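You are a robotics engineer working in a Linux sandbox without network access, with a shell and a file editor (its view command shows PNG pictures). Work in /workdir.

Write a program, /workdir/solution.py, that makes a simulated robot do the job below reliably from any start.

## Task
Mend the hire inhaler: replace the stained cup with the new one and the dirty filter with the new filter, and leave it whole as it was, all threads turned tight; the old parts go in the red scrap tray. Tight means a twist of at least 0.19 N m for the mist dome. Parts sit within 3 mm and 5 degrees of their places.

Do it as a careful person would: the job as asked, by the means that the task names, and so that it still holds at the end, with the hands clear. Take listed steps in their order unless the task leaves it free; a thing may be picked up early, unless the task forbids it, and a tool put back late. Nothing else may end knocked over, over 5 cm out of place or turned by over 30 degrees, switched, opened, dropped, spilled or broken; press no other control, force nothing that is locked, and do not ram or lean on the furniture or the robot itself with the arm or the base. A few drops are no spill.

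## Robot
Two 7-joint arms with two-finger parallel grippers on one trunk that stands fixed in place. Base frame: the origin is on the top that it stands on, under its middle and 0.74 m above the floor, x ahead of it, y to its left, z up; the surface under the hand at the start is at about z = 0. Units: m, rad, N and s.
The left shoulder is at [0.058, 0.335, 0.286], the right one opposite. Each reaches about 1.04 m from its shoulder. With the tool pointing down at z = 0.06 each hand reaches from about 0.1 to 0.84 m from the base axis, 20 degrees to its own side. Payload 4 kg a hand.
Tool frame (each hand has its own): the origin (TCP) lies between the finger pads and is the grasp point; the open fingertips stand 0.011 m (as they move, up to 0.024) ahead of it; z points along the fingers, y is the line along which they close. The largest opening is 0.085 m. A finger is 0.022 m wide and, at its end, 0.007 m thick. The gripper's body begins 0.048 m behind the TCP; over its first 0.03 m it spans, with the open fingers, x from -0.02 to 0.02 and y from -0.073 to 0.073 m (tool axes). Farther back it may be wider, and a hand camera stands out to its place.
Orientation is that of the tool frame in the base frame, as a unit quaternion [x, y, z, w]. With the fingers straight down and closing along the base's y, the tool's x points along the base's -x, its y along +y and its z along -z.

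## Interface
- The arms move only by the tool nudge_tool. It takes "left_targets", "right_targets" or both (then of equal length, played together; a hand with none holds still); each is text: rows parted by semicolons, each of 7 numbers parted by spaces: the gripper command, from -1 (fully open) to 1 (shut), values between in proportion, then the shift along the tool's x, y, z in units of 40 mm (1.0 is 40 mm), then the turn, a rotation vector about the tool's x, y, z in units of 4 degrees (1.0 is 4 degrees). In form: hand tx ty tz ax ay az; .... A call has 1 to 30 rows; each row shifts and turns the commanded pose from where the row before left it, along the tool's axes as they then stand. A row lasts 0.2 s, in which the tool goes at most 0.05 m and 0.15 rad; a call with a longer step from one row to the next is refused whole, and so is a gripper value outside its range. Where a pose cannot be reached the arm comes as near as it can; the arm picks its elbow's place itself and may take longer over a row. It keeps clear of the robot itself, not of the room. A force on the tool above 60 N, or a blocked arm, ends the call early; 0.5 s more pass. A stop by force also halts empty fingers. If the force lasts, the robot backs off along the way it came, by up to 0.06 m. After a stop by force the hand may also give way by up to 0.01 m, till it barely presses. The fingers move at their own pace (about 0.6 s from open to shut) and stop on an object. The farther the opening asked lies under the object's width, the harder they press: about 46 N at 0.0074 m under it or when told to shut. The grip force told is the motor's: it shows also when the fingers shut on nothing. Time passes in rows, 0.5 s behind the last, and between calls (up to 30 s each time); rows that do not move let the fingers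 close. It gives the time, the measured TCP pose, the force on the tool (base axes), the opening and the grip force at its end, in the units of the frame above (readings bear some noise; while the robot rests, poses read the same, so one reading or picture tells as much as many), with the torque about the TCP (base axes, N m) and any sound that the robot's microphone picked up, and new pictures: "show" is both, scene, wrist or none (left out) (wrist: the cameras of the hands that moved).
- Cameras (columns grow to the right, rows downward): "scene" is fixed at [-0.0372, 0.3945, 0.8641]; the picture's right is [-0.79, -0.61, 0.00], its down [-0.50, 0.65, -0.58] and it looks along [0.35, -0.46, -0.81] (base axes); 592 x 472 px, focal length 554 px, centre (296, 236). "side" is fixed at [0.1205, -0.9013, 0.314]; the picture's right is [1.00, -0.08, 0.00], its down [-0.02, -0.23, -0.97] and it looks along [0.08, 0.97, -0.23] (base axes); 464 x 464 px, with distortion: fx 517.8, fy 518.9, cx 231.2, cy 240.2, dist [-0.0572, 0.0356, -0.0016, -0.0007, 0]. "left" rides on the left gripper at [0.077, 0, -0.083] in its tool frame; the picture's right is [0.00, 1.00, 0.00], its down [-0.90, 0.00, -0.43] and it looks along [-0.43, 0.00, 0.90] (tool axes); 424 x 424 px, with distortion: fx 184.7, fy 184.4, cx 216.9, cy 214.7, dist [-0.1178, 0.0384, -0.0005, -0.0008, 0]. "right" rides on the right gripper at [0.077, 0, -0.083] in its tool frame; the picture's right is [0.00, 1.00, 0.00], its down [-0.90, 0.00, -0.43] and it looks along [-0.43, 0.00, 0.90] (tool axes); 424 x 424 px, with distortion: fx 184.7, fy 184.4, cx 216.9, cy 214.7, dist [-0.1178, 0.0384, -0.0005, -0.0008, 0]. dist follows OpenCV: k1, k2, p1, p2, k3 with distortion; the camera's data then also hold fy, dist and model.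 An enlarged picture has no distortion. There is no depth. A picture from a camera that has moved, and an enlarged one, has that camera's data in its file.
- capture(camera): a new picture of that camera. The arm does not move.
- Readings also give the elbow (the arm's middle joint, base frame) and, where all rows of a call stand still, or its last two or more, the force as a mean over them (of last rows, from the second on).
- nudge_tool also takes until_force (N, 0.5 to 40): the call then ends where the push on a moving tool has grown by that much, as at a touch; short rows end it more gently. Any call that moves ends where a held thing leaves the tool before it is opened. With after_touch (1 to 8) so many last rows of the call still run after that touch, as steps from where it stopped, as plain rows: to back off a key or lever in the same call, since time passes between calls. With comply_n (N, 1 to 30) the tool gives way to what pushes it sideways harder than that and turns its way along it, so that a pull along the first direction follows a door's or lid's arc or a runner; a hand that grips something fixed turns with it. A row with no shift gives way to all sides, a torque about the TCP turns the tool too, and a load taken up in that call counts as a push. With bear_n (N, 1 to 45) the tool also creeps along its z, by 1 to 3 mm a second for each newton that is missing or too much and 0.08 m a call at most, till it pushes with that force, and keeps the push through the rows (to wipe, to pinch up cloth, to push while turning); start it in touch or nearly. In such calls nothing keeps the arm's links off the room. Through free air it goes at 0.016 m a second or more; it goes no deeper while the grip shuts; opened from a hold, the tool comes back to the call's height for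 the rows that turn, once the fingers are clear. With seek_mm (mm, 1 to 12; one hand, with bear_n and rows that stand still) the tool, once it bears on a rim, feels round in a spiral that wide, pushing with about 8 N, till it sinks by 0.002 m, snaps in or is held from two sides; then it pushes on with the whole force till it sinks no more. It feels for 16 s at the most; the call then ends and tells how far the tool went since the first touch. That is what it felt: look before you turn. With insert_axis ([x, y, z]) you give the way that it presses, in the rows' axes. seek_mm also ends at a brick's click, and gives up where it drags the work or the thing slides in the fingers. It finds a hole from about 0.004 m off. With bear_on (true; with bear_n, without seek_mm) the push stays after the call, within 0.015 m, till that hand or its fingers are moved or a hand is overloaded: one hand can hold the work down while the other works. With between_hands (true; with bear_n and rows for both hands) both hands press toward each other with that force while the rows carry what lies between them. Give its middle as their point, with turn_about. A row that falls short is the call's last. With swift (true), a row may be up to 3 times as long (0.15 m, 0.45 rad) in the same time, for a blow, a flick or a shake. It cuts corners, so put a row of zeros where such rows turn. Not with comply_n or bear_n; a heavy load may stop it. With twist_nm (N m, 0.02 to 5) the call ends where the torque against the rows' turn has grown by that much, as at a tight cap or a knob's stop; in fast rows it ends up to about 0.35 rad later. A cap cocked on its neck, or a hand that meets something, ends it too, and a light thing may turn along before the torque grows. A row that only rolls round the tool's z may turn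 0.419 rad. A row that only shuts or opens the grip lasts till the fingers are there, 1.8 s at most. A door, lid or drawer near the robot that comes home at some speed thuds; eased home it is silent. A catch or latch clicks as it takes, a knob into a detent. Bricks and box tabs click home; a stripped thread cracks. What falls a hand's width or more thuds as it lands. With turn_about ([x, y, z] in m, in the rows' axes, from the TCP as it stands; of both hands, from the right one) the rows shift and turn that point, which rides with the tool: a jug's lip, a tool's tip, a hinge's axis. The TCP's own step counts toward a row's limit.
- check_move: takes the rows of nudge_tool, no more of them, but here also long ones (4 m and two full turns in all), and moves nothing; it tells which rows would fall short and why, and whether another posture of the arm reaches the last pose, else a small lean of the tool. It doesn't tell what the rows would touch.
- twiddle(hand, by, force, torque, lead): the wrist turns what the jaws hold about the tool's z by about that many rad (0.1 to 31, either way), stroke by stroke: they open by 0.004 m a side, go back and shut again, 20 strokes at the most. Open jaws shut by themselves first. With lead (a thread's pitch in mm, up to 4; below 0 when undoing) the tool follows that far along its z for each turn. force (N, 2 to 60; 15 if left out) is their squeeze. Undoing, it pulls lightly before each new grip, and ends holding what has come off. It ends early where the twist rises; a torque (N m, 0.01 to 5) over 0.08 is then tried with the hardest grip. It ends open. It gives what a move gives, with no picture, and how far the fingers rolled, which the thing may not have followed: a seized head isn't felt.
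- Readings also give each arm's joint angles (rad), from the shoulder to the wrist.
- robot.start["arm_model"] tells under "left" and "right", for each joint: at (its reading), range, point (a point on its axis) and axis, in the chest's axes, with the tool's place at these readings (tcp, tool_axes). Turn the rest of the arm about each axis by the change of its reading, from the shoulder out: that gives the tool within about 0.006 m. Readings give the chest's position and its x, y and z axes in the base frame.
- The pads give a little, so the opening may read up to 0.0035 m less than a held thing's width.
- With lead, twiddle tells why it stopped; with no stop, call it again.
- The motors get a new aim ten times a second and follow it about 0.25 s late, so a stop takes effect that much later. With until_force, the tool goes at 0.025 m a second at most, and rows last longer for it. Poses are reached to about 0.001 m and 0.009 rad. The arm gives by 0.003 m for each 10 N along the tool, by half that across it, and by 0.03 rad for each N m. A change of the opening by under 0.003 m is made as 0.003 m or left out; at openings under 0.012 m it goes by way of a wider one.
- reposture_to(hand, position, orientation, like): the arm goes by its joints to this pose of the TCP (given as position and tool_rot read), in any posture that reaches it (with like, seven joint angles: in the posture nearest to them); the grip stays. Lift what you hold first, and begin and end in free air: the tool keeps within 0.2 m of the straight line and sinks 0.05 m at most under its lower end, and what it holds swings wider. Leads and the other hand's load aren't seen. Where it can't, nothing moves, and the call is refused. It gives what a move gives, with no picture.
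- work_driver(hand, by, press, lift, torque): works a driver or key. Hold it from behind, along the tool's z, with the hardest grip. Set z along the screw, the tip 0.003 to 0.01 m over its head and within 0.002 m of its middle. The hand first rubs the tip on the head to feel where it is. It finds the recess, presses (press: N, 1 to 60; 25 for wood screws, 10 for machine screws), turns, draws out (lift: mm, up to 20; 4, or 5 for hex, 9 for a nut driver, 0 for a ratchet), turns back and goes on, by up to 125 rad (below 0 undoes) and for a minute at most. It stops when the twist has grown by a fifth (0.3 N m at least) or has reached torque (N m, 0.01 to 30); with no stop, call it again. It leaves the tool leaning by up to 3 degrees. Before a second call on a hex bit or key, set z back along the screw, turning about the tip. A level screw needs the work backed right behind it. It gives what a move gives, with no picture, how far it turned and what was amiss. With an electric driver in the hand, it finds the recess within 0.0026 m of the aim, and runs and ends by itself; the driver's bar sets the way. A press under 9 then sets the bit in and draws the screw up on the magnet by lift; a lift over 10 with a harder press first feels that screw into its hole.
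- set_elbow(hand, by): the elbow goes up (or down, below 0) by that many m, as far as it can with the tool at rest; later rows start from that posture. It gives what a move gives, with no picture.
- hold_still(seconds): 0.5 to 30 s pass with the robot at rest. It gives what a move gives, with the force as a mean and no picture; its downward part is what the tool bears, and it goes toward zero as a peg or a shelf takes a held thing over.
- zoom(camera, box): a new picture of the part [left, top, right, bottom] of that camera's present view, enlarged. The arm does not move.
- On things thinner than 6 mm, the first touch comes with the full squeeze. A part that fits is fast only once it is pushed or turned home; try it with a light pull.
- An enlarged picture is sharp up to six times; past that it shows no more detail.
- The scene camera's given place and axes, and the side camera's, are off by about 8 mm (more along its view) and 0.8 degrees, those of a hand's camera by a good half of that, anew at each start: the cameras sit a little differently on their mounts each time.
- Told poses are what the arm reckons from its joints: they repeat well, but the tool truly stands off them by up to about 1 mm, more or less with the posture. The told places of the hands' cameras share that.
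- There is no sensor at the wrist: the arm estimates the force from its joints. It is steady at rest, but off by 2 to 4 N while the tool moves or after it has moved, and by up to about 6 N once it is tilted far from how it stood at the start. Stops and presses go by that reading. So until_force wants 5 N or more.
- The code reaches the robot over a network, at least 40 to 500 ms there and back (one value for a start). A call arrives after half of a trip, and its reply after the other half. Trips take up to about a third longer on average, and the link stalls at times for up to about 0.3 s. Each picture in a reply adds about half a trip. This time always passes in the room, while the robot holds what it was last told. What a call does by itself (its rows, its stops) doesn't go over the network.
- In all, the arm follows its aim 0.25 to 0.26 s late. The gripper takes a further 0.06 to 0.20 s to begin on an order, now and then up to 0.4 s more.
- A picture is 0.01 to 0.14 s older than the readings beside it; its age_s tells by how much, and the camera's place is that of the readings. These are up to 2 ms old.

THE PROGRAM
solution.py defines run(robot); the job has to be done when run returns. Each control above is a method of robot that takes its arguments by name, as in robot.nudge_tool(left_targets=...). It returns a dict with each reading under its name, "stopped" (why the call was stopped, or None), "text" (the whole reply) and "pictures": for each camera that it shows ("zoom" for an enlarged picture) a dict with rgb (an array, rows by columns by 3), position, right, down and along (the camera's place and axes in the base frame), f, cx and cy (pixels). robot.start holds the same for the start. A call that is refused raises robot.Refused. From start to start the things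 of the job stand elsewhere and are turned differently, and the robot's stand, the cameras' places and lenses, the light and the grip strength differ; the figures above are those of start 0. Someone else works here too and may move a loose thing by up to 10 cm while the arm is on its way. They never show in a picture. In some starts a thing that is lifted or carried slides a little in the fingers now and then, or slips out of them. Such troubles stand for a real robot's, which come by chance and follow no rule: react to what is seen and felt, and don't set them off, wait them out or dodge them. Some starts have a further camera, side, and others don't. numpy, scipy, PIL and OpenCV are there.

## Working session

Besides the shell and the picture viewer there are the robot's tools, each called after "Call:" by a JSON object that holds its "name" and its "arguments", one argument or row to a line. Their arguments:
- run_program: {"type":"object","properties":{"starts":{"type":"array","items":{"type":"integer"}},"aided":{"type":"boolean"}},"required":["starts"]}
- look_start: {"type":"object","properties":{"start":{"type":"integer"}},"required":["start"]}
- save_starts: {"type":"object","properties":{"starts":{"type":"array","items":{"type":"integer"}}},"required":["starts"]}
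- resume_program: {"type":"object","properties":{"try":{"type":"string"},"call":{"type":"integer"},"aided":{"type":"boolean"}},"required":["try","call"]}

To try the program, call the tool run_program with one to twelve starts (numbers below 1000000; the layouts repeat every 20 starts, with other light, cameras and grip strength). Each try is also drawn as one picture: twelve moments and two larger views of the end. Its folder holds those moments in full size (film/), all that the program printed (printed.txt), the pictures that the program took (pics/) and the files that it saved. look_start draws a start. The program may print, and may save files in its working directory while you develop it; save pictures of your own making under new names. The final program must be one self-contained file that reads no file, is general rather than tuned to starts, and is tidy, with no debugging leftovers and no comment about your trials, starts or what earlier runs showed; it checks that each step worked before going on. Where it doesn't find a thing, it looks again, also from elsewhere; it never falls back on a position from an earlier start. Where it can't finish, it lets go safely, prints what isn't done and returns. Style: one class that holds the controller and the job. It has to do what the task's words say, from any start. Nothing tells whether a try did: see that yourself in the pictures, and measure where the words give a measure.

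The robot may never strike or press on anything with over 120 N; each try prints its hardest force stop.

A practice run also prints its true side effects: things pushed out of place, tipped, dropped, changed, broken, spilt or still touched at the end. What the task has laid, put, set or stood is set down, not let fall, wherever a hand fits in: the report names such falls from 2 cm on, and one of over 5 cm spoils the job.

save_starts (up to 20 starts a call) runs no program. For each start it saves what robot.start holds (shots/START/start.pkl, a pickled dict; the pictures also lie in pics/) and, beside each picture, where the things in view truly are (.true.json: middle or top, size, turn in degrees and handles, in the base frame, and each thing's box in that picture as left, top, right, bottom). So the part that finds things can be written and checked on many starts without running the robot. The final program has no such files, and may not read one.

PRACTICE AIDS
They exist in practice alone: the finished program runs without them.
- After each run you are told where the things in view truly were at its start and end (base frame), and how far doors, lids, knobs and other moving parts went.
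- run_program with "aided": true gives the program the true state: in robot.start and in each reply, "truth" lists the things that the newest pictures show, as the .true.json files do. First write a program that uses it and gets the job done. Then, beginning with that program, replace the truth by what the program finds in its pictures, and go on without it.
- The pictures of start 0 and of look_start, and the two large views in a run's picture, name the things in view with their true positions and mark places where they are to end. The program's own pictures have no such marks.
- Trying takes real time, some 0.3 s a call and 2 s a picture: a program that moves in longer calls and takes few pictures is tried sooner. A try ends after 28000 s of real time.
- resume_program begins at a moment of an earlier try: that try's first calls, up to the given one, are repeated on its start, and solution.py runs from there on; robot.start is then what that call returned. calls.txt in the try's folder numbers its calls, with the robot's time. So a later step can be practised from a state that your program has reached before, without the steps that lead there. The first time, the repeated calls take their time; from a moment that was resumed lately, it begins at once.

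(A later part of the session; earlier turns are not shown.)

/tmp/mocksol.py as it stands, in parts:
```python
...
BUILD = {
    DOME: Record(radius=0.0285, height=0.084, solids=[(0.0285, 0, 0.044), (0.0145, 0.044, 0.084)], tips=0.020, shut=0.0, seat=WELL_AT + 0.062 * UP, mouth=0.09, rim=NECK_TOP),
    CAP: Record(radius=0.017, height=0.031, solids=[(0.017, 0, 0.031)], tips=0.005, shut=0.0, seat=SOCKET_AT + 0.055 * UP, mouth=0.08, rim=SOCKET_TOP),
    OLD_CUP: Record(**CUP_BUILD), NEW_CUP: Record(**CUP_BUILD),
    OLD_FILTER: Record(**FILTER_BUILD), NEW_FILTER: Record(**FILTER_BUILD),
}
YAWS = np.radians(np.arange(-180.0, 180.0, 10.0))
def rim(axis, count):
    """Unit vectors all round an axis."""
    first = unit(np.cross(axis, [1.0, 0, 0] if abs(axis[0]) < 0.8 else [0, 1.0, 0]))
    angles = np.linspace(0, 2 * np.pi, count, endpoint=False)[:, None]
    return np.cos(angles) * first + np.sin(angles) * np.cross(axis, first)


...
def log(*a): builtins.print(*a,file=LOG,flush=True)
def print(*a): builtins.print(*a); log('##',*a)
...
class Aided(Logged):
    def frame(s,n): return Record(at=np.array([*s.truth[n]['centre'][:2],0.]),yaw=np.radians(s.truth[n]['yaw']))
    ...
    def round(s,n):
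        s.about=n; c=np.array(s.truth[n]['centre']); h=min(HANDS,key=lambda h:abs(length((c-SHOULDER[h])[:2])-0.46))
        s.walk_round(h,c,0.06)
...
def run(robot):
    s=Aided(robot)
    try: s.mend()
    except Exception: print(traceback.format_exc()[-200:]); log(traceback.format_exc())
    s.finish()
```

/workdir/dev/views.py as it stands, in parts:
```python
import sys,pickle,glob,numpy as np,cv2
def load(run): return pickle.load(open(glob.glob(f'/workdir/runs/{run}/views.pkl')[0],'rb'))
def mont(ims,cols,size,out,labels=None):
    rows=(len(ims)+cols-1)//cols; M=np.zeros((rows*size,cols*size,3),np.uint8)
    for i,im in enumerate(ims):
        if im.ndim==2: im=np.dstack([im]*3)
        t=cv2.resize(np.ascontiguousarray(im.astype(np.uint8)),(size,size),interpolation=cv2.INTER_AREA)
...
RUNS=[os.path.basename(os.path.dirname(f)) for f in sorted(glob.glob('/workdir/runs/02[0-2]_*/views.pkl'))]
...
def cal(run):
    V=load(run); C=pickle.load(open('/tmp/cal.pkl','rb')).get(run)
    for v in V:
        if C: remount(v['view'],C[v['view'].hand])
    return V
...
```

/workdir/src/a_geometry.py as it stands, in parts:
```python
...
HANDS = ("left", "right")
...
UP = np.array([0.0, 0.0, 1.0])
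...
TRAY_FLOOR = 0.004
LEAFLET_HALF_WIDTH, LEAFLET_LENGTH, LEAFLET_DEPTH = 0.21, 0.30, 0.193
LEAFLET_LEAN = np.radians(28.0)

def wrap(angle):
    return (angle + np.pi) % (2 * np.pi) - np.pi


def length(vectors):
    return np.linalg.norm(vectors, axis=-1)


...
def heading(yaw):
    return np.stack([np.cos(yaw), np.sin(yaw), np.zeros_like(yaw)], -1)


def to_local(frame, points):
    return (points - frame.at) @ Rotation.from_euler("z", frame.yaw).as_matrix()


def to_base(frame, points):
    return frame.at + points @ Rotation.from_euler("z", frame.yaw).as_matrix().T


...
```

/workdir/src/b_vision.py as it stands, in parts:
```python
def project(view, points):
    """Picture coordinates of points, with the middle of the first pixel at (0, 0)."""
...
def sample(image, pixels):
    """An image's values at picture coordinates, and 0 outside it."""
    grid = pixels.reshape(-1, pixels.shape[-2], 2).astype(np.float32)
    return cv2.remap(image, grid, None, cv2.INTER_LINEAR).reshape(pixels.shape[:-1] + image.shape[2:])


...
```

```bash
cd /workdir && cut -c1-170 runs/005_start7/printed.txt | sed -n 1,40p; echo; cut -c1-150 runs/007_start7/printed.txt | head -14
```

```text
go             t=90.3 l p=[0.2    0.1696 0.1597] yaw=180.0 z=[-0.004 -0.008] F=[0.9, 0.4, 0.7] T=[-0.11, 0.03, -0.06] o=0.0552 gf=0.0 q=[2.117, 0.693, 1.983, 2.44, -0.707
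go             t=91.5 l p=[0.2006 0.1702 0.1129] yaw=180.0 z=[-0.004 -0.008] F=[0.5, 0.7, -0.5] T=[-0.12, 0.11, 0.07] o=0.0552 gf=0.1 q=[1.951, 0.777, 1.803, 2.531, -0.90
go             t=93.6 l p=[0.2009 0.1687 0.1095] yaw=180.0 z=[-0.004  0.   ] F=[-0.5, 0.5, -0.7] T=[0.03, 0.06, -0.02] o=0.0552 gf=0.0 q=[1.923, 0.426, 1.429, 2.529, -0.7
go             t=95.0 l p=[0.2022 0.167  0.1062] yaw=-180.0 z=[-0.002  0.002] F=[-0.5, 0.1, 0.3] T=[0.11, 0.17, 0.28] o=0.0552 gf=0.1 q=[1.89, 0.422, 1.379, 2.529, -0.717
grip           t=96.5 l p=[0.202  0.167  0.1062] yaw=180.0 z=[-0.004  0.   ] F=[-0.5, 0.3, 0.4] T=[0.08, 0.16, 0.28] o=0.0851 gf=0.0 q=[1.89, 0.422, 1.379, 2.529, -0.717,
   truth mist dome ([0.163, 0.278, 0.029], 59.0, 106, [-0.017, 0.076], [0.057, 0.057, 0.056])
go             t=98.2 l p=[0.1998 0.1705 0.1704] yaw=180.0 z=[-0.002  0.   ] F=[0.8, 1.3, -1.0] T=[-0.24, 0.18, 0.09] o=0.0851 gf=0.0 q=[2.257, 0.52, 1.958, 2.417, -0.572
go             t=99.9 l p=[0.3149 0.0731 0.1699] yaw=-180.0 z=[-0.006  0.006] F=[0.8, 0.8, -0.1] T=[-0.31, 0.12, 0.07] o=0.0851 gf=0.1 q=[1.738, 0.866, 1.653, 2.012, -0.8
go             t=101.1 l p=[0.3145 0.0747 0.1246] yaw=-180.0 z=[-0.004  0.002] F=[0.9, 0.5, 0.5] T=[-0.08, 0.21, 0.02] o=0.0851 gf=0.0 q=[1.695, 0.923, 1.56, 2.086, -0.98
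go             t=103.2 l p=[0.3142 0.0743 0.1003] yaw=-180.0 z=[-0.004  0.002] F=[0.4, 1.2, 0.3] T=[-0.35, 0.15, 0.13] o=0.0851 gf=0.0 q=[1.672, 0.958, 1.506, 2.114, -1.0
grip           t=104.8 l p=[0.3136 0.074  0.1003] yaw=180.0 z=[-0.002  0.   ] F=[0.2, 1.1, -0.3] T=[-0.25, 0.16, 0.01] o=0.0345 gf=2.2 q=[1.674, 0.958, 1.508, 2.115, -1.0
go             t=108.8 l p=[0.3139 0.0742 0.1102] yaw=180.0 z=[-0.002  0.   ] F=[0.5, 0.8, 1.0] T=[-0.15, 0.03, -0.14] o=0.0345 gf=2.3 q=[1.684, 0.941, 1.527, 2.103, -1.0
go             t=110.3 l p=[0.3143 0.0737 0.1398] yaw=180.0 z=[-0.002  0.   ] F=[0.3, 0.3, -0.1] T=[-0.12, 0.15, -0.04] o=0.0345 gf=2.9 q=[1.714, 0.895, 1.587, 2.065, -0.
   truth stained cup ([0.315, 0.074, 0.11], -75.0, 0, [0.091, 0.129], [0.036, 0.036, 0.038])
   truth hire inhaler ([0.32, 0.029, 0.037], -75.0, 0, [0.0, 0.074], [0.21, 0.13, 0.074])
go             t=112.7 l p=[0.2989 0.3104 0.1393] yaw=180.0 z=[-0.002 -0.002] F=[-0.5, 0.2, -0.6] T=[-0.11, -0.04, -0.15] o=0.0345 gf=1.9 q=[1.253, 0.597, 1.703, 2.41, -0
go             t=114.1 l p=[0.3002 0.3103 0.0546] yaw=-179.9 z=[-0.004  0.002] F=[0.2, 0.4, 0.2] T=[-0.02, 0.07, 0.03] o=0.0345 gf=2.2 q=[0.939, 0.738, 1.279, 2.522, -1.1
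go             t=116.5 l p=[0.3005 0.3099 0.0448] yaw=180.0 z=[-0.002  0.   ] F=[0.0, 1.5, 0.6] T=[-0.25, 0.07, -0.04] o=0.0345 gf=1.6 q=[0.883, 0.726, 1.178, 2.532, -1.2
grip           t=118.5 l p=[0.3005 0.3099 0.0447] yaw=180.0 z=[-0.002  0.   ] F=[0.0, 1.3, 0.6] T=[-0.24, 0.07, -0.03] o=0.0851 gf=0.0 q=[0.883, 0.728, 1.178, 2.532, -1.2
   truth stained cup ([0.301, 0.31, 0.019], -75.0, 0, [0.0, 0.038], [0.036, 0.036, 0.038])
go             t=120.2 l p=[0.3001 0.3098 0.1502] yaw=180.0 z=[0. 0.] F=[-0.3, 0.2, 0.0] T=[-0.01, 0.0, -0.12] o=0.0851 gf=0.1 q=[1.307, 0.532, 1.712, 2.388, -0.663, 0.95
go             t=123.0 l p=[0.315  0.0745 0.1509] yaw=180.0 z=[-0.002  0.   ] F=[-0.5, 0.4, 0.1] T=[0.01, -0.01, 0.06] o=0.0851 gf=0.0 q=[1.721, 0.852, 1.581, 2.047, -0.9
go             t=124.8 l p=[0.313  0.0731 0.1194] yaw=180.0 z=[-0.002  0.   ] F=[0.7, 0.7, -0.1] T=[-0.11, 0.32, 0.07] o=0.0851 gf=0.0 q=[1.695, 0.894, 1.513, 2.093, -0.9
go             t=127.1 l p=[0.3917 0.0743 0.1197] yaw=-180.0 z=[-0.006  0.004] F=[0.3, 0.6, -1.1] T=[-0.22, 0.15, -0.12] o=0.0851 gf=0.2 q=[1.463, 0.935, 1.419, 1.899, -0
go             t=130.4 l p=[ 0.3409 -0.028   0.1309] yaw=180.0 z=[-0.002  0.   ] F=[0.1, 0.6, 0.2] T=[-0.11, 0.09, -0.04] o=0.0851 gf=0.0 q=[1.684, 1.122, 1.609, 1.77, -1
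go             t=133.4 l p=[ 0.3407 -0.0288  0.0838] yaw=180.0 z=[-0.002  0.   ] F=[0.1, 0.2, -0.3] T=[-0.04, -0.05, 0.29] o=0.0851 gf=0.1 q=[1.672, 1.185, 1.534, 1.815, 
grip           t=135.3 l p=[ 0.3408 -0.028   0.0836] yaw=-179.9 z=[-0.002  0.004] F=[0.3, 0.2, 0.0] T=[-0.11, 0.03, 0.13] o=0.0331 gf=39.7 q=[1.672, 1.194, 1.543, 1.815, 
turn           t=136.9 l p=[ 0.3409 -0.028   0.0836] yaw=-177.7 z=[-0.006   0.0019] F=[-1.4, 3.9, -1.0] T=[-0.2, 0.14, -0.66] o=0.0331 gf=39.8 q=[1.672, 1.272, 1.634, 1.8
   truth filter cap ([0.341, -0.028, 0.071], -75.0, 0, [0.055, 0.086], [0.034, 0.034, 0.031])
   truth hire inhaler ([0.32, 0.029, 0.037], -75.0, 0, [0.0, 0.074], [0.21, 0.13, 0.074])
turn           t=138.4 l p=[ 0.3441 -0.0264  0.0839] yaw=-173.1 z=[ 0.0001 -0.002 ] F=[8.4, 5.4, -0.2] T=[-0.21, 0.48, -0.53] o=0.0331 gf=39.5 q=[1.599, 1.599, 2.007, 1.8
   truth filter cap ([0.344, -0.026, 0.071], -71.0, 0, [0.055, 0.086], [0.034, 0.034, 0.031])
   truth hire inhaler ([0.32, 0.029, 0.037], -71.0, 0, [0.0, 0.074], [0.21, 0.13, 0.074])
turn           t=139.6 l p=[ 0.3442 -0.0263  0.0838] yaw=-173.0 z=[ 0.0022 -0.0039] F=[8.1, 5.6, -0.1] T=[-0.21, 0.29, -0.53] o=0.0331 gf=40.4 q=[1.599, 1.599, 2.007, 1.8
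   truth filter cap ([0.344, -0.026, 0.071], -71.0, 0, [0.055, 0.086], [0.034, 0.034, 0.031])
   truth hire inhaler ([0.32, 0.029, 0.037], -71.0, 0, [0.0, 0.074], [0.21, 0.13, 0.074])
turn           t=140.8 l p=[ 0.3442 -0.0263  0.0838] yaw=-173.0 z=[ 0.0044 -0.0057] F=[8.0, 5.7, 0.0] T=[-0.24, 0.21, -0.52] o=0.0331 gf=39.5 q=[1.6, 1.6, 2.007, 1.82, -1
   truth filter cap ([0.344, -0.026, 0.071], -71.0, 0, [0.055, 0.086], [0.034, 0.034, 0.031])
   truth hire inhaler ([0.32, 0.029, 0.037], -71.0, 0, [0.0, 0.074], [0.21, 0.13, 0.074])
pull           t=142.0 l p=[ 0.3441 -0.0263  0.0838] yaw=-172.8 z=[ 0.0064 -0.0056] F=[8.1, 5.9, 0.0] T=[-0.26, 0.11, -0.4] o=0.0331 gf=40.0 q=[1.602, 1.6, 2.009, 1.824, 

hold           t=89.0 l p=[0.3141 0.0743 0.1604] yaw=155.4 z=[ 0.0035 -0.0028] F=[0.0, 0.8, -1.0] T=[-0.1, 0.09, -0.06] o=0.0552 gf=39.8 q=[1.627, 0.5
go             t=90.8 l p=[0.1996 0.1694 0.1597] yaw=179.9 z=[-0.002 -0.006] F=[0.7, 0.7, 0.0] T=[-0.15, -0.02, 0.11] o=0.0552 gf=39.8 q=[2.121, 0.696
   truth mist dome ([0.2, 0.169, 0.146], 165.0, 1, [0.118, 0.175], [0.057, 0.057, 0.056])
zero           t=92.2 l p=[0.1999 0.1693 0.1598] yaw=179.9 z=[-0.002 -0.008] F=[0.6, 0.8, 0.0] T=[-0.15, -0.03, 0.11] o=0.0552 gf=39.1 q=[2.121, 0.695
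zero           t=93.2 l p=[0.1999 0.1693 0.1598] yaw=179.9 z=[-0.002 -0.004] F=[0.6, 0.8, -0.1] T=[-0.16, -0.04, 0.11] o=0.0552 gf=38.8 q=[2.121, 0.69
zero           t=94.3 l p=[0.1999 0.1693 0.1598] yaw=179.9 z=[-0.002 -0.006] F=[0.8, 0.8, -0.1] T=[-0.16, -0.01, 0.1] o=0.0552 gf=40.0 q=[2.121, 0.695
left hand would fall short: row 1 (row 1: joint 4 at its end (1 is at the shoulder); short by 0.069 m and 0.0 rad; no clear posture reaches the last p
{'stopped': None, 'text': 'every row is in reach', 'every row is in reach': '', 'truth': [{'name': 'new cup', 'centre': [0.322, 0.211, 0.019], 'size':
{'stopped': None, 'text': "left hand would fall short: row 1, 2 (row 1: the arm would meet the robot's body; short by 0.052 m and 0.0 rad; no clear po
{'stopped': None, 'text': "left hand would fall short: row 1 (row 1: the arm would meet the robot's body; short by 0.0 m and 1.152 rad; another postur
repo           t=102.1 r p=[ 0.3501 -0.2002  0.3   ] yaw=90.2 z=[-0.0028  0.0028] F=[0.4, 0.6, 0.7] T=[-0.21, 0.25, 0.18] o=0.0851 gf=0.1 q=[-0.295, 0
elb            t=105.1 r p=[ 0.3503 -0.2002  0.3   ] yaw=90.2 z=[-0.0028  0.0028] F=[-1.0, 0.1, 0.7] T=[-0.17, -0.17, 0.23] o=0.0851 gf=0.0 q=[-0.73, 
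elb            t=107.2 r p=[ 0.3499 -0.2001  0.2997] yaw=90.2 z=[-0.0014  0.0014] F=[0.7, 0.2, 0.8] T=[-0.11, 0.06, 0.17] o=0.0851 gf=0.1 q=[-0.679, 0
```

```bash
cd /workdir && sed -n 41,69p runs/005_start7/printed.txt | sed 's/ yaw=.* F=/ F=/; s/ T=.*//' | grep -v 'filter cap' | cut -c1-90
```

```text
   truth hire inhaler ([0.32, 0.029, 0.037], -71.0, 0, [0.0, 0.074], [0.21, 0.13, 0.074])
pull           t=143.2 l p=[ 0.3435 -0.0267  0.0839] F=[7.5, 4.9, -1.8]
   truth hire inhaler ([0.319, 0.028, 0.037], -71.0, 0, [0.0, 0.074], [0.21, 0.13, 0.074])
pull           t=144.5 l p=[ 0.3427 -0.027   0.0837] F=[6.7, 3.2, -4.9]
   truth hire inhaler ([0.319, 0.028, 0.037], -71.0, 0, [0.0, 0.074], [0.21, 0.13, 0.074])
pull           t=145.7 l p=[ 0.3427 -0.027   0.0837] F=[6.5, 3.3, -4.5]
   truth hire inhaler ([0.319, 0.028, 0.037], -71.0, 0, [0.0, 0.074], [0.21, 0.13, 0.074])
pull           t=146.9 l p=[ 0.3422 -0.0274  0.0837] F=[3.8, 2.3, -8.7]
   truth hire inhaler ([0.318, 0.028, 0.037], -71.0, 0, [0.0, 0.074], [0.21, 0.13, 0.074])
pull           t=148.2 l p=[ 0.3411 -0.0281  0.0841] F=[2.9, 1.2, -9.4]
   truth hire inhaler ([0.317, 0.027, 0.037], -71.0, 0, [0.0, 0.074], [0.21, 0.13, 0.074])
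pull           t=149.4 l p=[ 0.3411 -0.0282  0.0845] F=[2.0, 1.7, -10.0]
   truth hire inhaler ([0.316, 0.027, 0.037], -71.0, 0, [0.0, 0.075], [0.21, 0.13, 0.074])
pull           t=150.6 l p=[ 0.3411 -0.0289  0.0874] F=[0.8, 1.4, -14.6]
   truth hire inhaler ([0.316, 0.025, 0.039], -70.0, 1, [0.0, 0.078], [0.21, 0.13, 0.074])
pull           t=151.8 l p=[ 0.3408 -0.0284  0.0879] F=[1.1, 0.3, -15.2]
   truth hire inhaler ([0.316, 0.025, 0.039], -70.0, 1, [0.0, 0.079], [0.21, 0.13, 0.074])
pull           t=153.1 l p=[ 0.3411 -0.0283  0.0881] F=[0.6, 1.0, -15.8]
   truth hire inhaler ([0.316, 0.025, 0.04], -70.0, 2, [0.0, 0.079], [0.21, 0.13, 0.074])
```

```bash
cd /workdir && cat > src/b_wide.py <<'EOF'


# Colours: how far the logarithms of red to green, blue to green and brightness lie from the table's, and their spreads.
COLOURS = {"table": [(0, 0, -0.1), (0.04, 0.04, 1.0)], "white": [(-0.075, 0.145, 0.2), (0.06, 0.07, 0.6)],
           "dark": [(-0.06, 0.12, -0.75), (0.09, 0.09, 0.45)], "blue": [(-0.48, 0.42, -0.2), (0.27, 0.2, 1.5)],
           "red": [(0.72, 0.1, -0.1), (0.35, 0.18, 1.5)], "green": [(-0.6, -0.22, -0.7), (0.4, 0.28, 1.5)],
           "brown": [(0.15, -0.28, -0.8), (0.16, 0.2, 1.5)]}


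def lattice(*values):
    return np.stack(np.meshgrid(*values, indexing="ij"), -1)


CELL = 0.01
ROOM = lattice(np.arange(-0.14, 0.81, CELL), np.arange(-0.65, 0.66, CELL), np.arange(0.005, 0.28, CELL))


def in_cells(volume, points):
    """The values, between the room's cells, at some points."""
    return ndimage.map_coordinates(volume, np.moveaxis(points - ROOM[0, 0, 0], -1, 0) / CELL, order=1, mode="nearest")


def tints(rgb):
    red, green, blue = logs = np.log(cv2.GaussianBlur(rgb.astype(np.float32), (0, 0), 0.8) + 4).transpose(2, 0, 1)
    return np.dstack([red - green, blue - green, logs.max(0) - np.percentile(logs.max(0), 68)])


def table_tint(views):
    """The colour that prevails on the table before the robot."""
    spots = lattice(np.arange(0.0, 0.45, 0.01), np.arange(-0.45, 0.45, 0.01), [0.0]).reshape(-1, 3)
    seen = np.vstack([sample(tints(view.rgb), project(view, spots)) for view in views])
    seen = seen[seen.any(1) & (seen[:, 2] > -0.6)] * [1, 1, 0]
    return np.median(seen[length(seen - np.median(seen, axis=0)) < 0.06], axis=0)


def likeness(view, colour):
    centre, spread = COLOURS[colour]
    return np.exp(-length((tints(view.rgb) - view.table - centre) / spread) ** 4).astype(np.float32)


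def votes(views, colour, points):
    """For each point, the share of the views that show a colour there, of those in which no finger hides it."""
    ayes, voters = 0.0, 0.5
    for view in views:
        free = ndimage.minimum_filter(tints(view.rgb)[..., 2], 9) > -1.1
        free[:int(project(view, view.tcp + 0.015 * view.tool[:, 0] + 0.026 * view.tool[:, 2])[1])] = True
        seen = sample(np.dstack([likeness(view, colour) * free, free]), project(view, points))
        ayes, voters = ayes + seen[..., 0], voters + seen[..., 1]
    return ayes / voters


def border(half_x, half_y, level):
    """Points along the sides of a level rectangle."""
    steps = np.linspace(-0.9, 0.9, 5)
    square = np.vstack([lattice(steps, [-1, 1], [1]).reshape(-1, 3), lattice([-1, 1], steps, [1]).reshape(-1, 3)])
    return square * [half_x, half_y, level]


def leaflet_border(beyond):
    flat = border(LEAFLET_HALF[0] + beyond, LEAFLET_HALF[1] + beyond, 0) + [0, LEAFLET_HALF[1], 0]
    return Rotation.from_euler("x", np.pi / 2 - LEAFLET_LEAN).apply(flat)


# Patterns of the large things: points where a colour is wanted, or with a weight below 0, is not.
INHALER_PATTERN = [("white", border(0.098, 0.058, 0.045), 0.7), ("white", border(0.113, 0.073, 0.045), -0.7),
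                   ("blue", BUILD[WELL].at + 0.025 * rim(UP, 12) + 0.06 * UP, 0.6), ("blue", BUILD[SOCKET].at + [[0, 0, 0.075]], 0.2)]
TRAY_PATTERN = [("red", border(0.069, 0.049, 0.024), 1.0), ("red", border(0.081, 0.061, 0.028), -1.0)]
LEAFLET_PATTERN = [("white", leaflet_border(-0.01), 0.7), ("white", leaflet_border(-0.07), 0.3), ("white", leaflet_border(0.012), -0.7)]


def locate(views, pattern):
    """The place and yaw at which a large thing's pattern suits the views best."""
    volumes = {colour: votes(views, colour, ROOM) ** 2 for colour in {entry[0] for entry in pattern}}
    poses = lattice(np.arange(0.0, 0.75, 0.02), np.arange(-0.56, 0.57, 0.02), YAWS).reshape(-1, 3)
    chance = np.random.default_rng(0)
    for reach in np.geomspace(0.02, 0.001, 9):
        at, ahead, aside = (values[:, None] for values in (poses * [1, 1, 0], heading(poses[:, 2]), heading(poses[:, 2] + np.pi / 2)))
        matches = sum(weight * in_cells(volumes[colour], at + points[:, :1] * ahead + points[:, 1:2] * aside + points * UP).mean(1)
                      for colour, points, weight in pattern)
        best = poses[np.argsort(-matches)[:100]]
        poses = np.repeat(best, 40, axis=0) + chance.uniform(-reach, reach, (4000, 3)) * [1, 1, 7]
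    return Record(at=best[0] * [1, 1, 0], yaw=best[0, 2], match=matches.max())
EOF
python3 - <<'EOF'
p='/workdir/src/a_geometry.py'; s=open(p).read()
s=s.replace("LEAFLET_HALF_WIDTH, LEAFLET_LENGTH, LEAFLET_DEPTH = 0.21, 0.30, 0.193\n","LEAFLET_HALF, LEAFLET_DEPTH = np.array([0.21, 0.15]), 0.193\n")
open(p,'w').write(s)
p='/workdir/dev/views.py'; s=open(p).read()
s=s.replace("def load(run): return pickle.load(open(glob.glob(f'/workdir/runs/{run}/views.pkl')[0],'rb'))","""def load(run):
    V=pickle.load(open(glob.glob(f'/workdir/runs/{run}/views.pkl')[0],'rb'))
    T={h:table_tint([v['view'] for v in V if 'overlook' in v['who'] and v['view'].hand==h][:4]) for h in HANDS}
    for v in V: v['view'].table=T[v['view'].hand]
    return V""")
s+='''def frame(v,n):
    t=v['truth'][n]; f=Record(at=np.array([*t['centre'][:2],0.]),yaw=np.radians(t['yaw']))
    if n=='leaflet': f.at=to_base(f,np.array([0,-0.0965,0]))
    return f
'''
open(p,'w').write(s)
EOF
cat > dev/t_loc.py <<'EOF'
from views import *
import time
from multiprocessing import Pool
def one(run):
    V=(cal if len(sys.argv)>1 else load)(run); vs=[v for v in V if 'overlook' in v['who']][:8]; views=[v['view'] for v in vs]; t0=time.time(); o=[]
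    for n,p in(('hire inhaler',INHALER_PATTERN),('scrap tray',TRAY_PATTERN),('leaflet',LEAFLET_PATTERN)):
        f=locate(views,p); t=frame(vs[2],n); d=wrap(f.yaw-t.yaw)
        if n=='scrap tray': d=wrap(2*d)/2
        o+=[(to_local(t,f.at)[:2]*1e3).round(),round(np.degrees(d),1),round(f.match,2),'|']
    print(run[-2:],*o,round(time.time()-t0),flush=True)
Pool(2).map(one,RUNS,1)
EOF
cd dev; OMP_NUM_THREADS=1 python3 t_loc.py; echo;  OMP_NUM_THREADS=1 python3 t_loc.py 1
```

```text
23 [1. 3.] -1.1 0.5 | [-7.  8.] 2.5 0.33 | [1. 6.] 0.4 0.39 | 4
21 [ 4. -1.] -0.1 0.57 | [-0.  1.] -1.9 0.51 | [-2.  5.] -0.7 0.44 | 4
29 [-0.  5.] -0.0 0.67 | [3. 4.] 0.7 0.54 | [ 5. 10.] 0.4 0.46 | 4
41 [ 4. -4.] -0.1 0.64 | [-1. -0.] -1.4 0.56 | [-6.  5.] -0.8 0.38 | 4
43 [ 3. -0.] 1.0 0.59 | [-3.  2.] 0.8 0.47 | [-1.  3.] -0.3 0.41 | 4
50 [-1.  3.] -0.5 0.62 | [2. 5.] -0.1 0.43 | [-6. 10.] 0.1 0.41 | 4
60 [ 4. -1.] -0.3 0.58 | [ 2. -2.] 0.8 0.44 | [4. 6.] 0.0 0.41 | 4
62 [ 2. -3.] 0.1 0.56 | [ 2. -3.] -1.1 0.52 | [-5. 11.] -1.5 0.4 | 4
63 [3. 1.] 0.8 0.58 | [4. 6.] -1.1 0.58 | [0. 7.] -0.8 0.34 | 4
64 [ 0. -1.] -0.9 0.65 | [-2.  0.] 1.5 0.44 | [-5.  5.] -1.2 0.4 | 4
66 [ 0. -1.] 1.7 0.7 | [-1. -2.] -1.0 0.57 | [1. 6.] -0.5 0.42 | 4
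68 [4. 2.] 1.0 0.71 | [2. 5.] 0.9 0.56 | [ 1. 10.] -0.6 0.48 | 4
71 [-1. -3.] -1.5 0.66 | [-5. -2.] -1.4 0.5 | [-3.  5.] -0.3 0.41 | 4
72 [ 0. -5.] 0.6 0.66 | [-4. -5.] -3.1 0.5 | [-3.  6.] -0.1 0.37 | 4
73 [5. 3.] 0.7 0.53 | [-2. -1.] 3.0 0.46 | [-1. 10.] -1.2 0.32 | 4
75 [3. 3.] 0.8 0.66 | [0. 4.] -0.8 0.53 | [-2. 11.] -0.7 0.48 | 4
78 [-4.  2.] -0.5 0.64 | [-2.  6.] 0.5 0.5 | [-0.  9.] 0.5 0.48 | 4

21 [-2.  1.] 0.4 0.58 | [-1.  2.] -1.0 0.51 | [-4.  4.] -0.4 0.44 | 4
23 [ 3. -0.] 1.1 0.68 | [-2.  2.] 0.7 0.52 | [-1.  4.] -0.1 0.41 | 4
41 [-0.  1.] 0.5 0.64 | [-0.  1.] -1.0 0.59 | [-2.  5.] -0.7 0.43 | 4
29 [-1. -3.] 0.9 0.69 | [ 1. -1.] 2.3 0.56 | [-5.  6.] -0.0 0.45 | 4
43 [ 2. -1.] 1.9 0.66 | [-1. -0.] 0.3 0.58 | [-1.  3.] -0.1 0.41 | 4
50 [-0. -1.] -1.1 0.66 | [1. 2.] 2.9 0.43 | [-1.  5.] 0.7 0.42 | 4
60 [0. 1.] -1.4 0.66 | [1. 1.] -0.9 0.52 | [-3.  8.] -0.5 0.41 | 4
62 [-2. -3.] -1.0 0.67 | [-1.  1.] -0.0 0.58 | [-4.  4.] -0.6 0.43 | 4
63 [3. 0.] 1.0 0.62 | [-1.  1.] -0.1 0.56 | [-0.  4.] -0.1 0.34 | 4
64 [-0.  0.] -1.0 0.67 | [-2. -0.] 1.4 0.45 | [-2.  5.] -0.5 0.41 | 4
66 [-0. -0.] 1.4 0.69 | [-0. -0.] 0.5 0.52 | [-4.  6.] -0.5 0.42 | 4
68 [ 2. -1.] -1.0 0.71 | [-2.  1.] -0.0 0.56 | [-1.  5.] -0.2 0.43 | 4
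71 [-0. -1.] -0.7 0.71 | [ 2. -2.] -1.9 0.57 | [2. 4.] -0.0 0.42 | 4
72 [ 0. -2.] -0.6 0.7 | [ 1. -1.] 0.2 0.58 | [-2.  6.] 0.1 0.42 | 4
73 [-1. -1.] -0.8 0.66 | [-2. -0.] -1.4 0.54 | [-0.  6.] -0.1 0.35 | 4
75 [1. 0.] 0.1 0.72 | [-1.  2.] -0.2 0.56 | [-2.  7.] -0.2 0.49 | 4
78 [ 0. -1.] 1.1 0.68 | [-2.  1.] 3.7 0.57 | [-4.  6.] 0.2 0.47 | 4multiprocessing.pool.RemoteTraceback: 
"""
Traceback (most recent call last):
  File "/workdir/dev/t_loc.py", line 7, in one
    f=locate(views,p); t=frame(vs[2],n); d=wrap(f.yaw-t.yaw)
                         ~~~~~^^^^^^^^^
  File "/workdir/dev/views.py", line 39, in frame
    t=v['truth'][n]; f=Record(at=np.array([*t['centre'][:2],0.]),yaw=np.radians(t['yaw']))
      ~~~~~~~~~~^^^
KeyError: 'scrap tray'
"""

The above exception was the direct cause of the following exception:

Traceback (most recent call last):
  File "/workdir/dev/t_loc.py", line 11, in <module>
    Pool(2).map(one,RUNS,1)
    ~~~~~~~~~~~^^^^^^^^^^^^
KeyError: 'scrap tray'
multiprocessing.pool.RemoteTraceback: 
"""
Traceback (most recent call last):
  File "/workdir/dev/t_loc.py", line 7, in one
    f=locate(views,p); t=frame(vs[2],n); d=wrap(f.yaw-t.yaw)
                         ~~~~~^^^^^^^^^
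  File "/workdir/dev/views.py", line 39, in frame
    t=v['truth'][n]; f=Record(at=np.array([*t['centre'][:2],0.]),yaw=np.radians(t['yaw']))
      ~~~~~~~~~~^^^
KeyError: 'scrap tray'
"""

The above exception was the direct cause of the following exception:

Traceback (most recent call last):
  File "/workdir/dev/t_loc.py", line 11, in <module>
    Pool(2).map(one,RUNS,1)
    ~~~~~~~~~~~^^^^^^^^^^^^
KeyError: 'scrap tray'
```

```bash
cd /workdir && cat >> src/b_wide.py <<'EOF'


def seen_through(views):
    """The room's cells behind which some view shows the bare table."""
    return np.any([sample(ndimage.minimum_filter(likeness(view, "table"), 3), project(view, ROOM)) > 0.4 for view in views], axis=0)
EOF
sed -i 's/return Rotation.from_euler("x", np.pi \/ 2 - LEAFLET_LEAN).apply(flat)/return Rotation.from_euler("x", np.pi \/ 2 - LEAFLET_LEAN).apply(flat) + [0, 0.005, 0]/' src/b_wide.py
cat > dev/t.py <<'EOF'
from views import *
ims=[]
for run in RUNS[::2][:8]:
    V=cal(run); vs=[v for v in V if 'overlook' in v['who']][:8]; views=[v['view'] for v in vs]
    H=(~np.logical_or.accumulate(seen_through(views),axis=2)).sum(2)
    im=cv2.applyColorMap(np.where(H>0,40+H*7.5,0).astype(np.uint8),cv2.COLORMAP_VIRIDIS)[...,::-1]; im=cv2.resize(im,None,fx=4,fy=4,interpolation=0).copy()
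    for n,t in vs[-1]['truth'].items():
        if 'centre' in t:
            c=to_base(Record(at=np.array(t['centre']),yaw=np.radians(t['yaw'])),np.array([[1,1,0],[1,-1,0],[-1,-1,0],[-1,1,0]])*np.array(t['size'])/2)
            cv2.polylines(im,[((c-ROOM[0,0,0])[:,1::-1]*400+2).astype(np.int32)],True,(255,0,0))
    ims.append(im[::-1,::-1])
cv2.imwrite('/tmp/a.png',np.vstack([np.hstack(ims[i:i+3]) for i in (0,3)])[...,::-1])
EOF
cd dev; OMP_NUM_THREADS=1 python3 t.py
```

```text
(no output)
```

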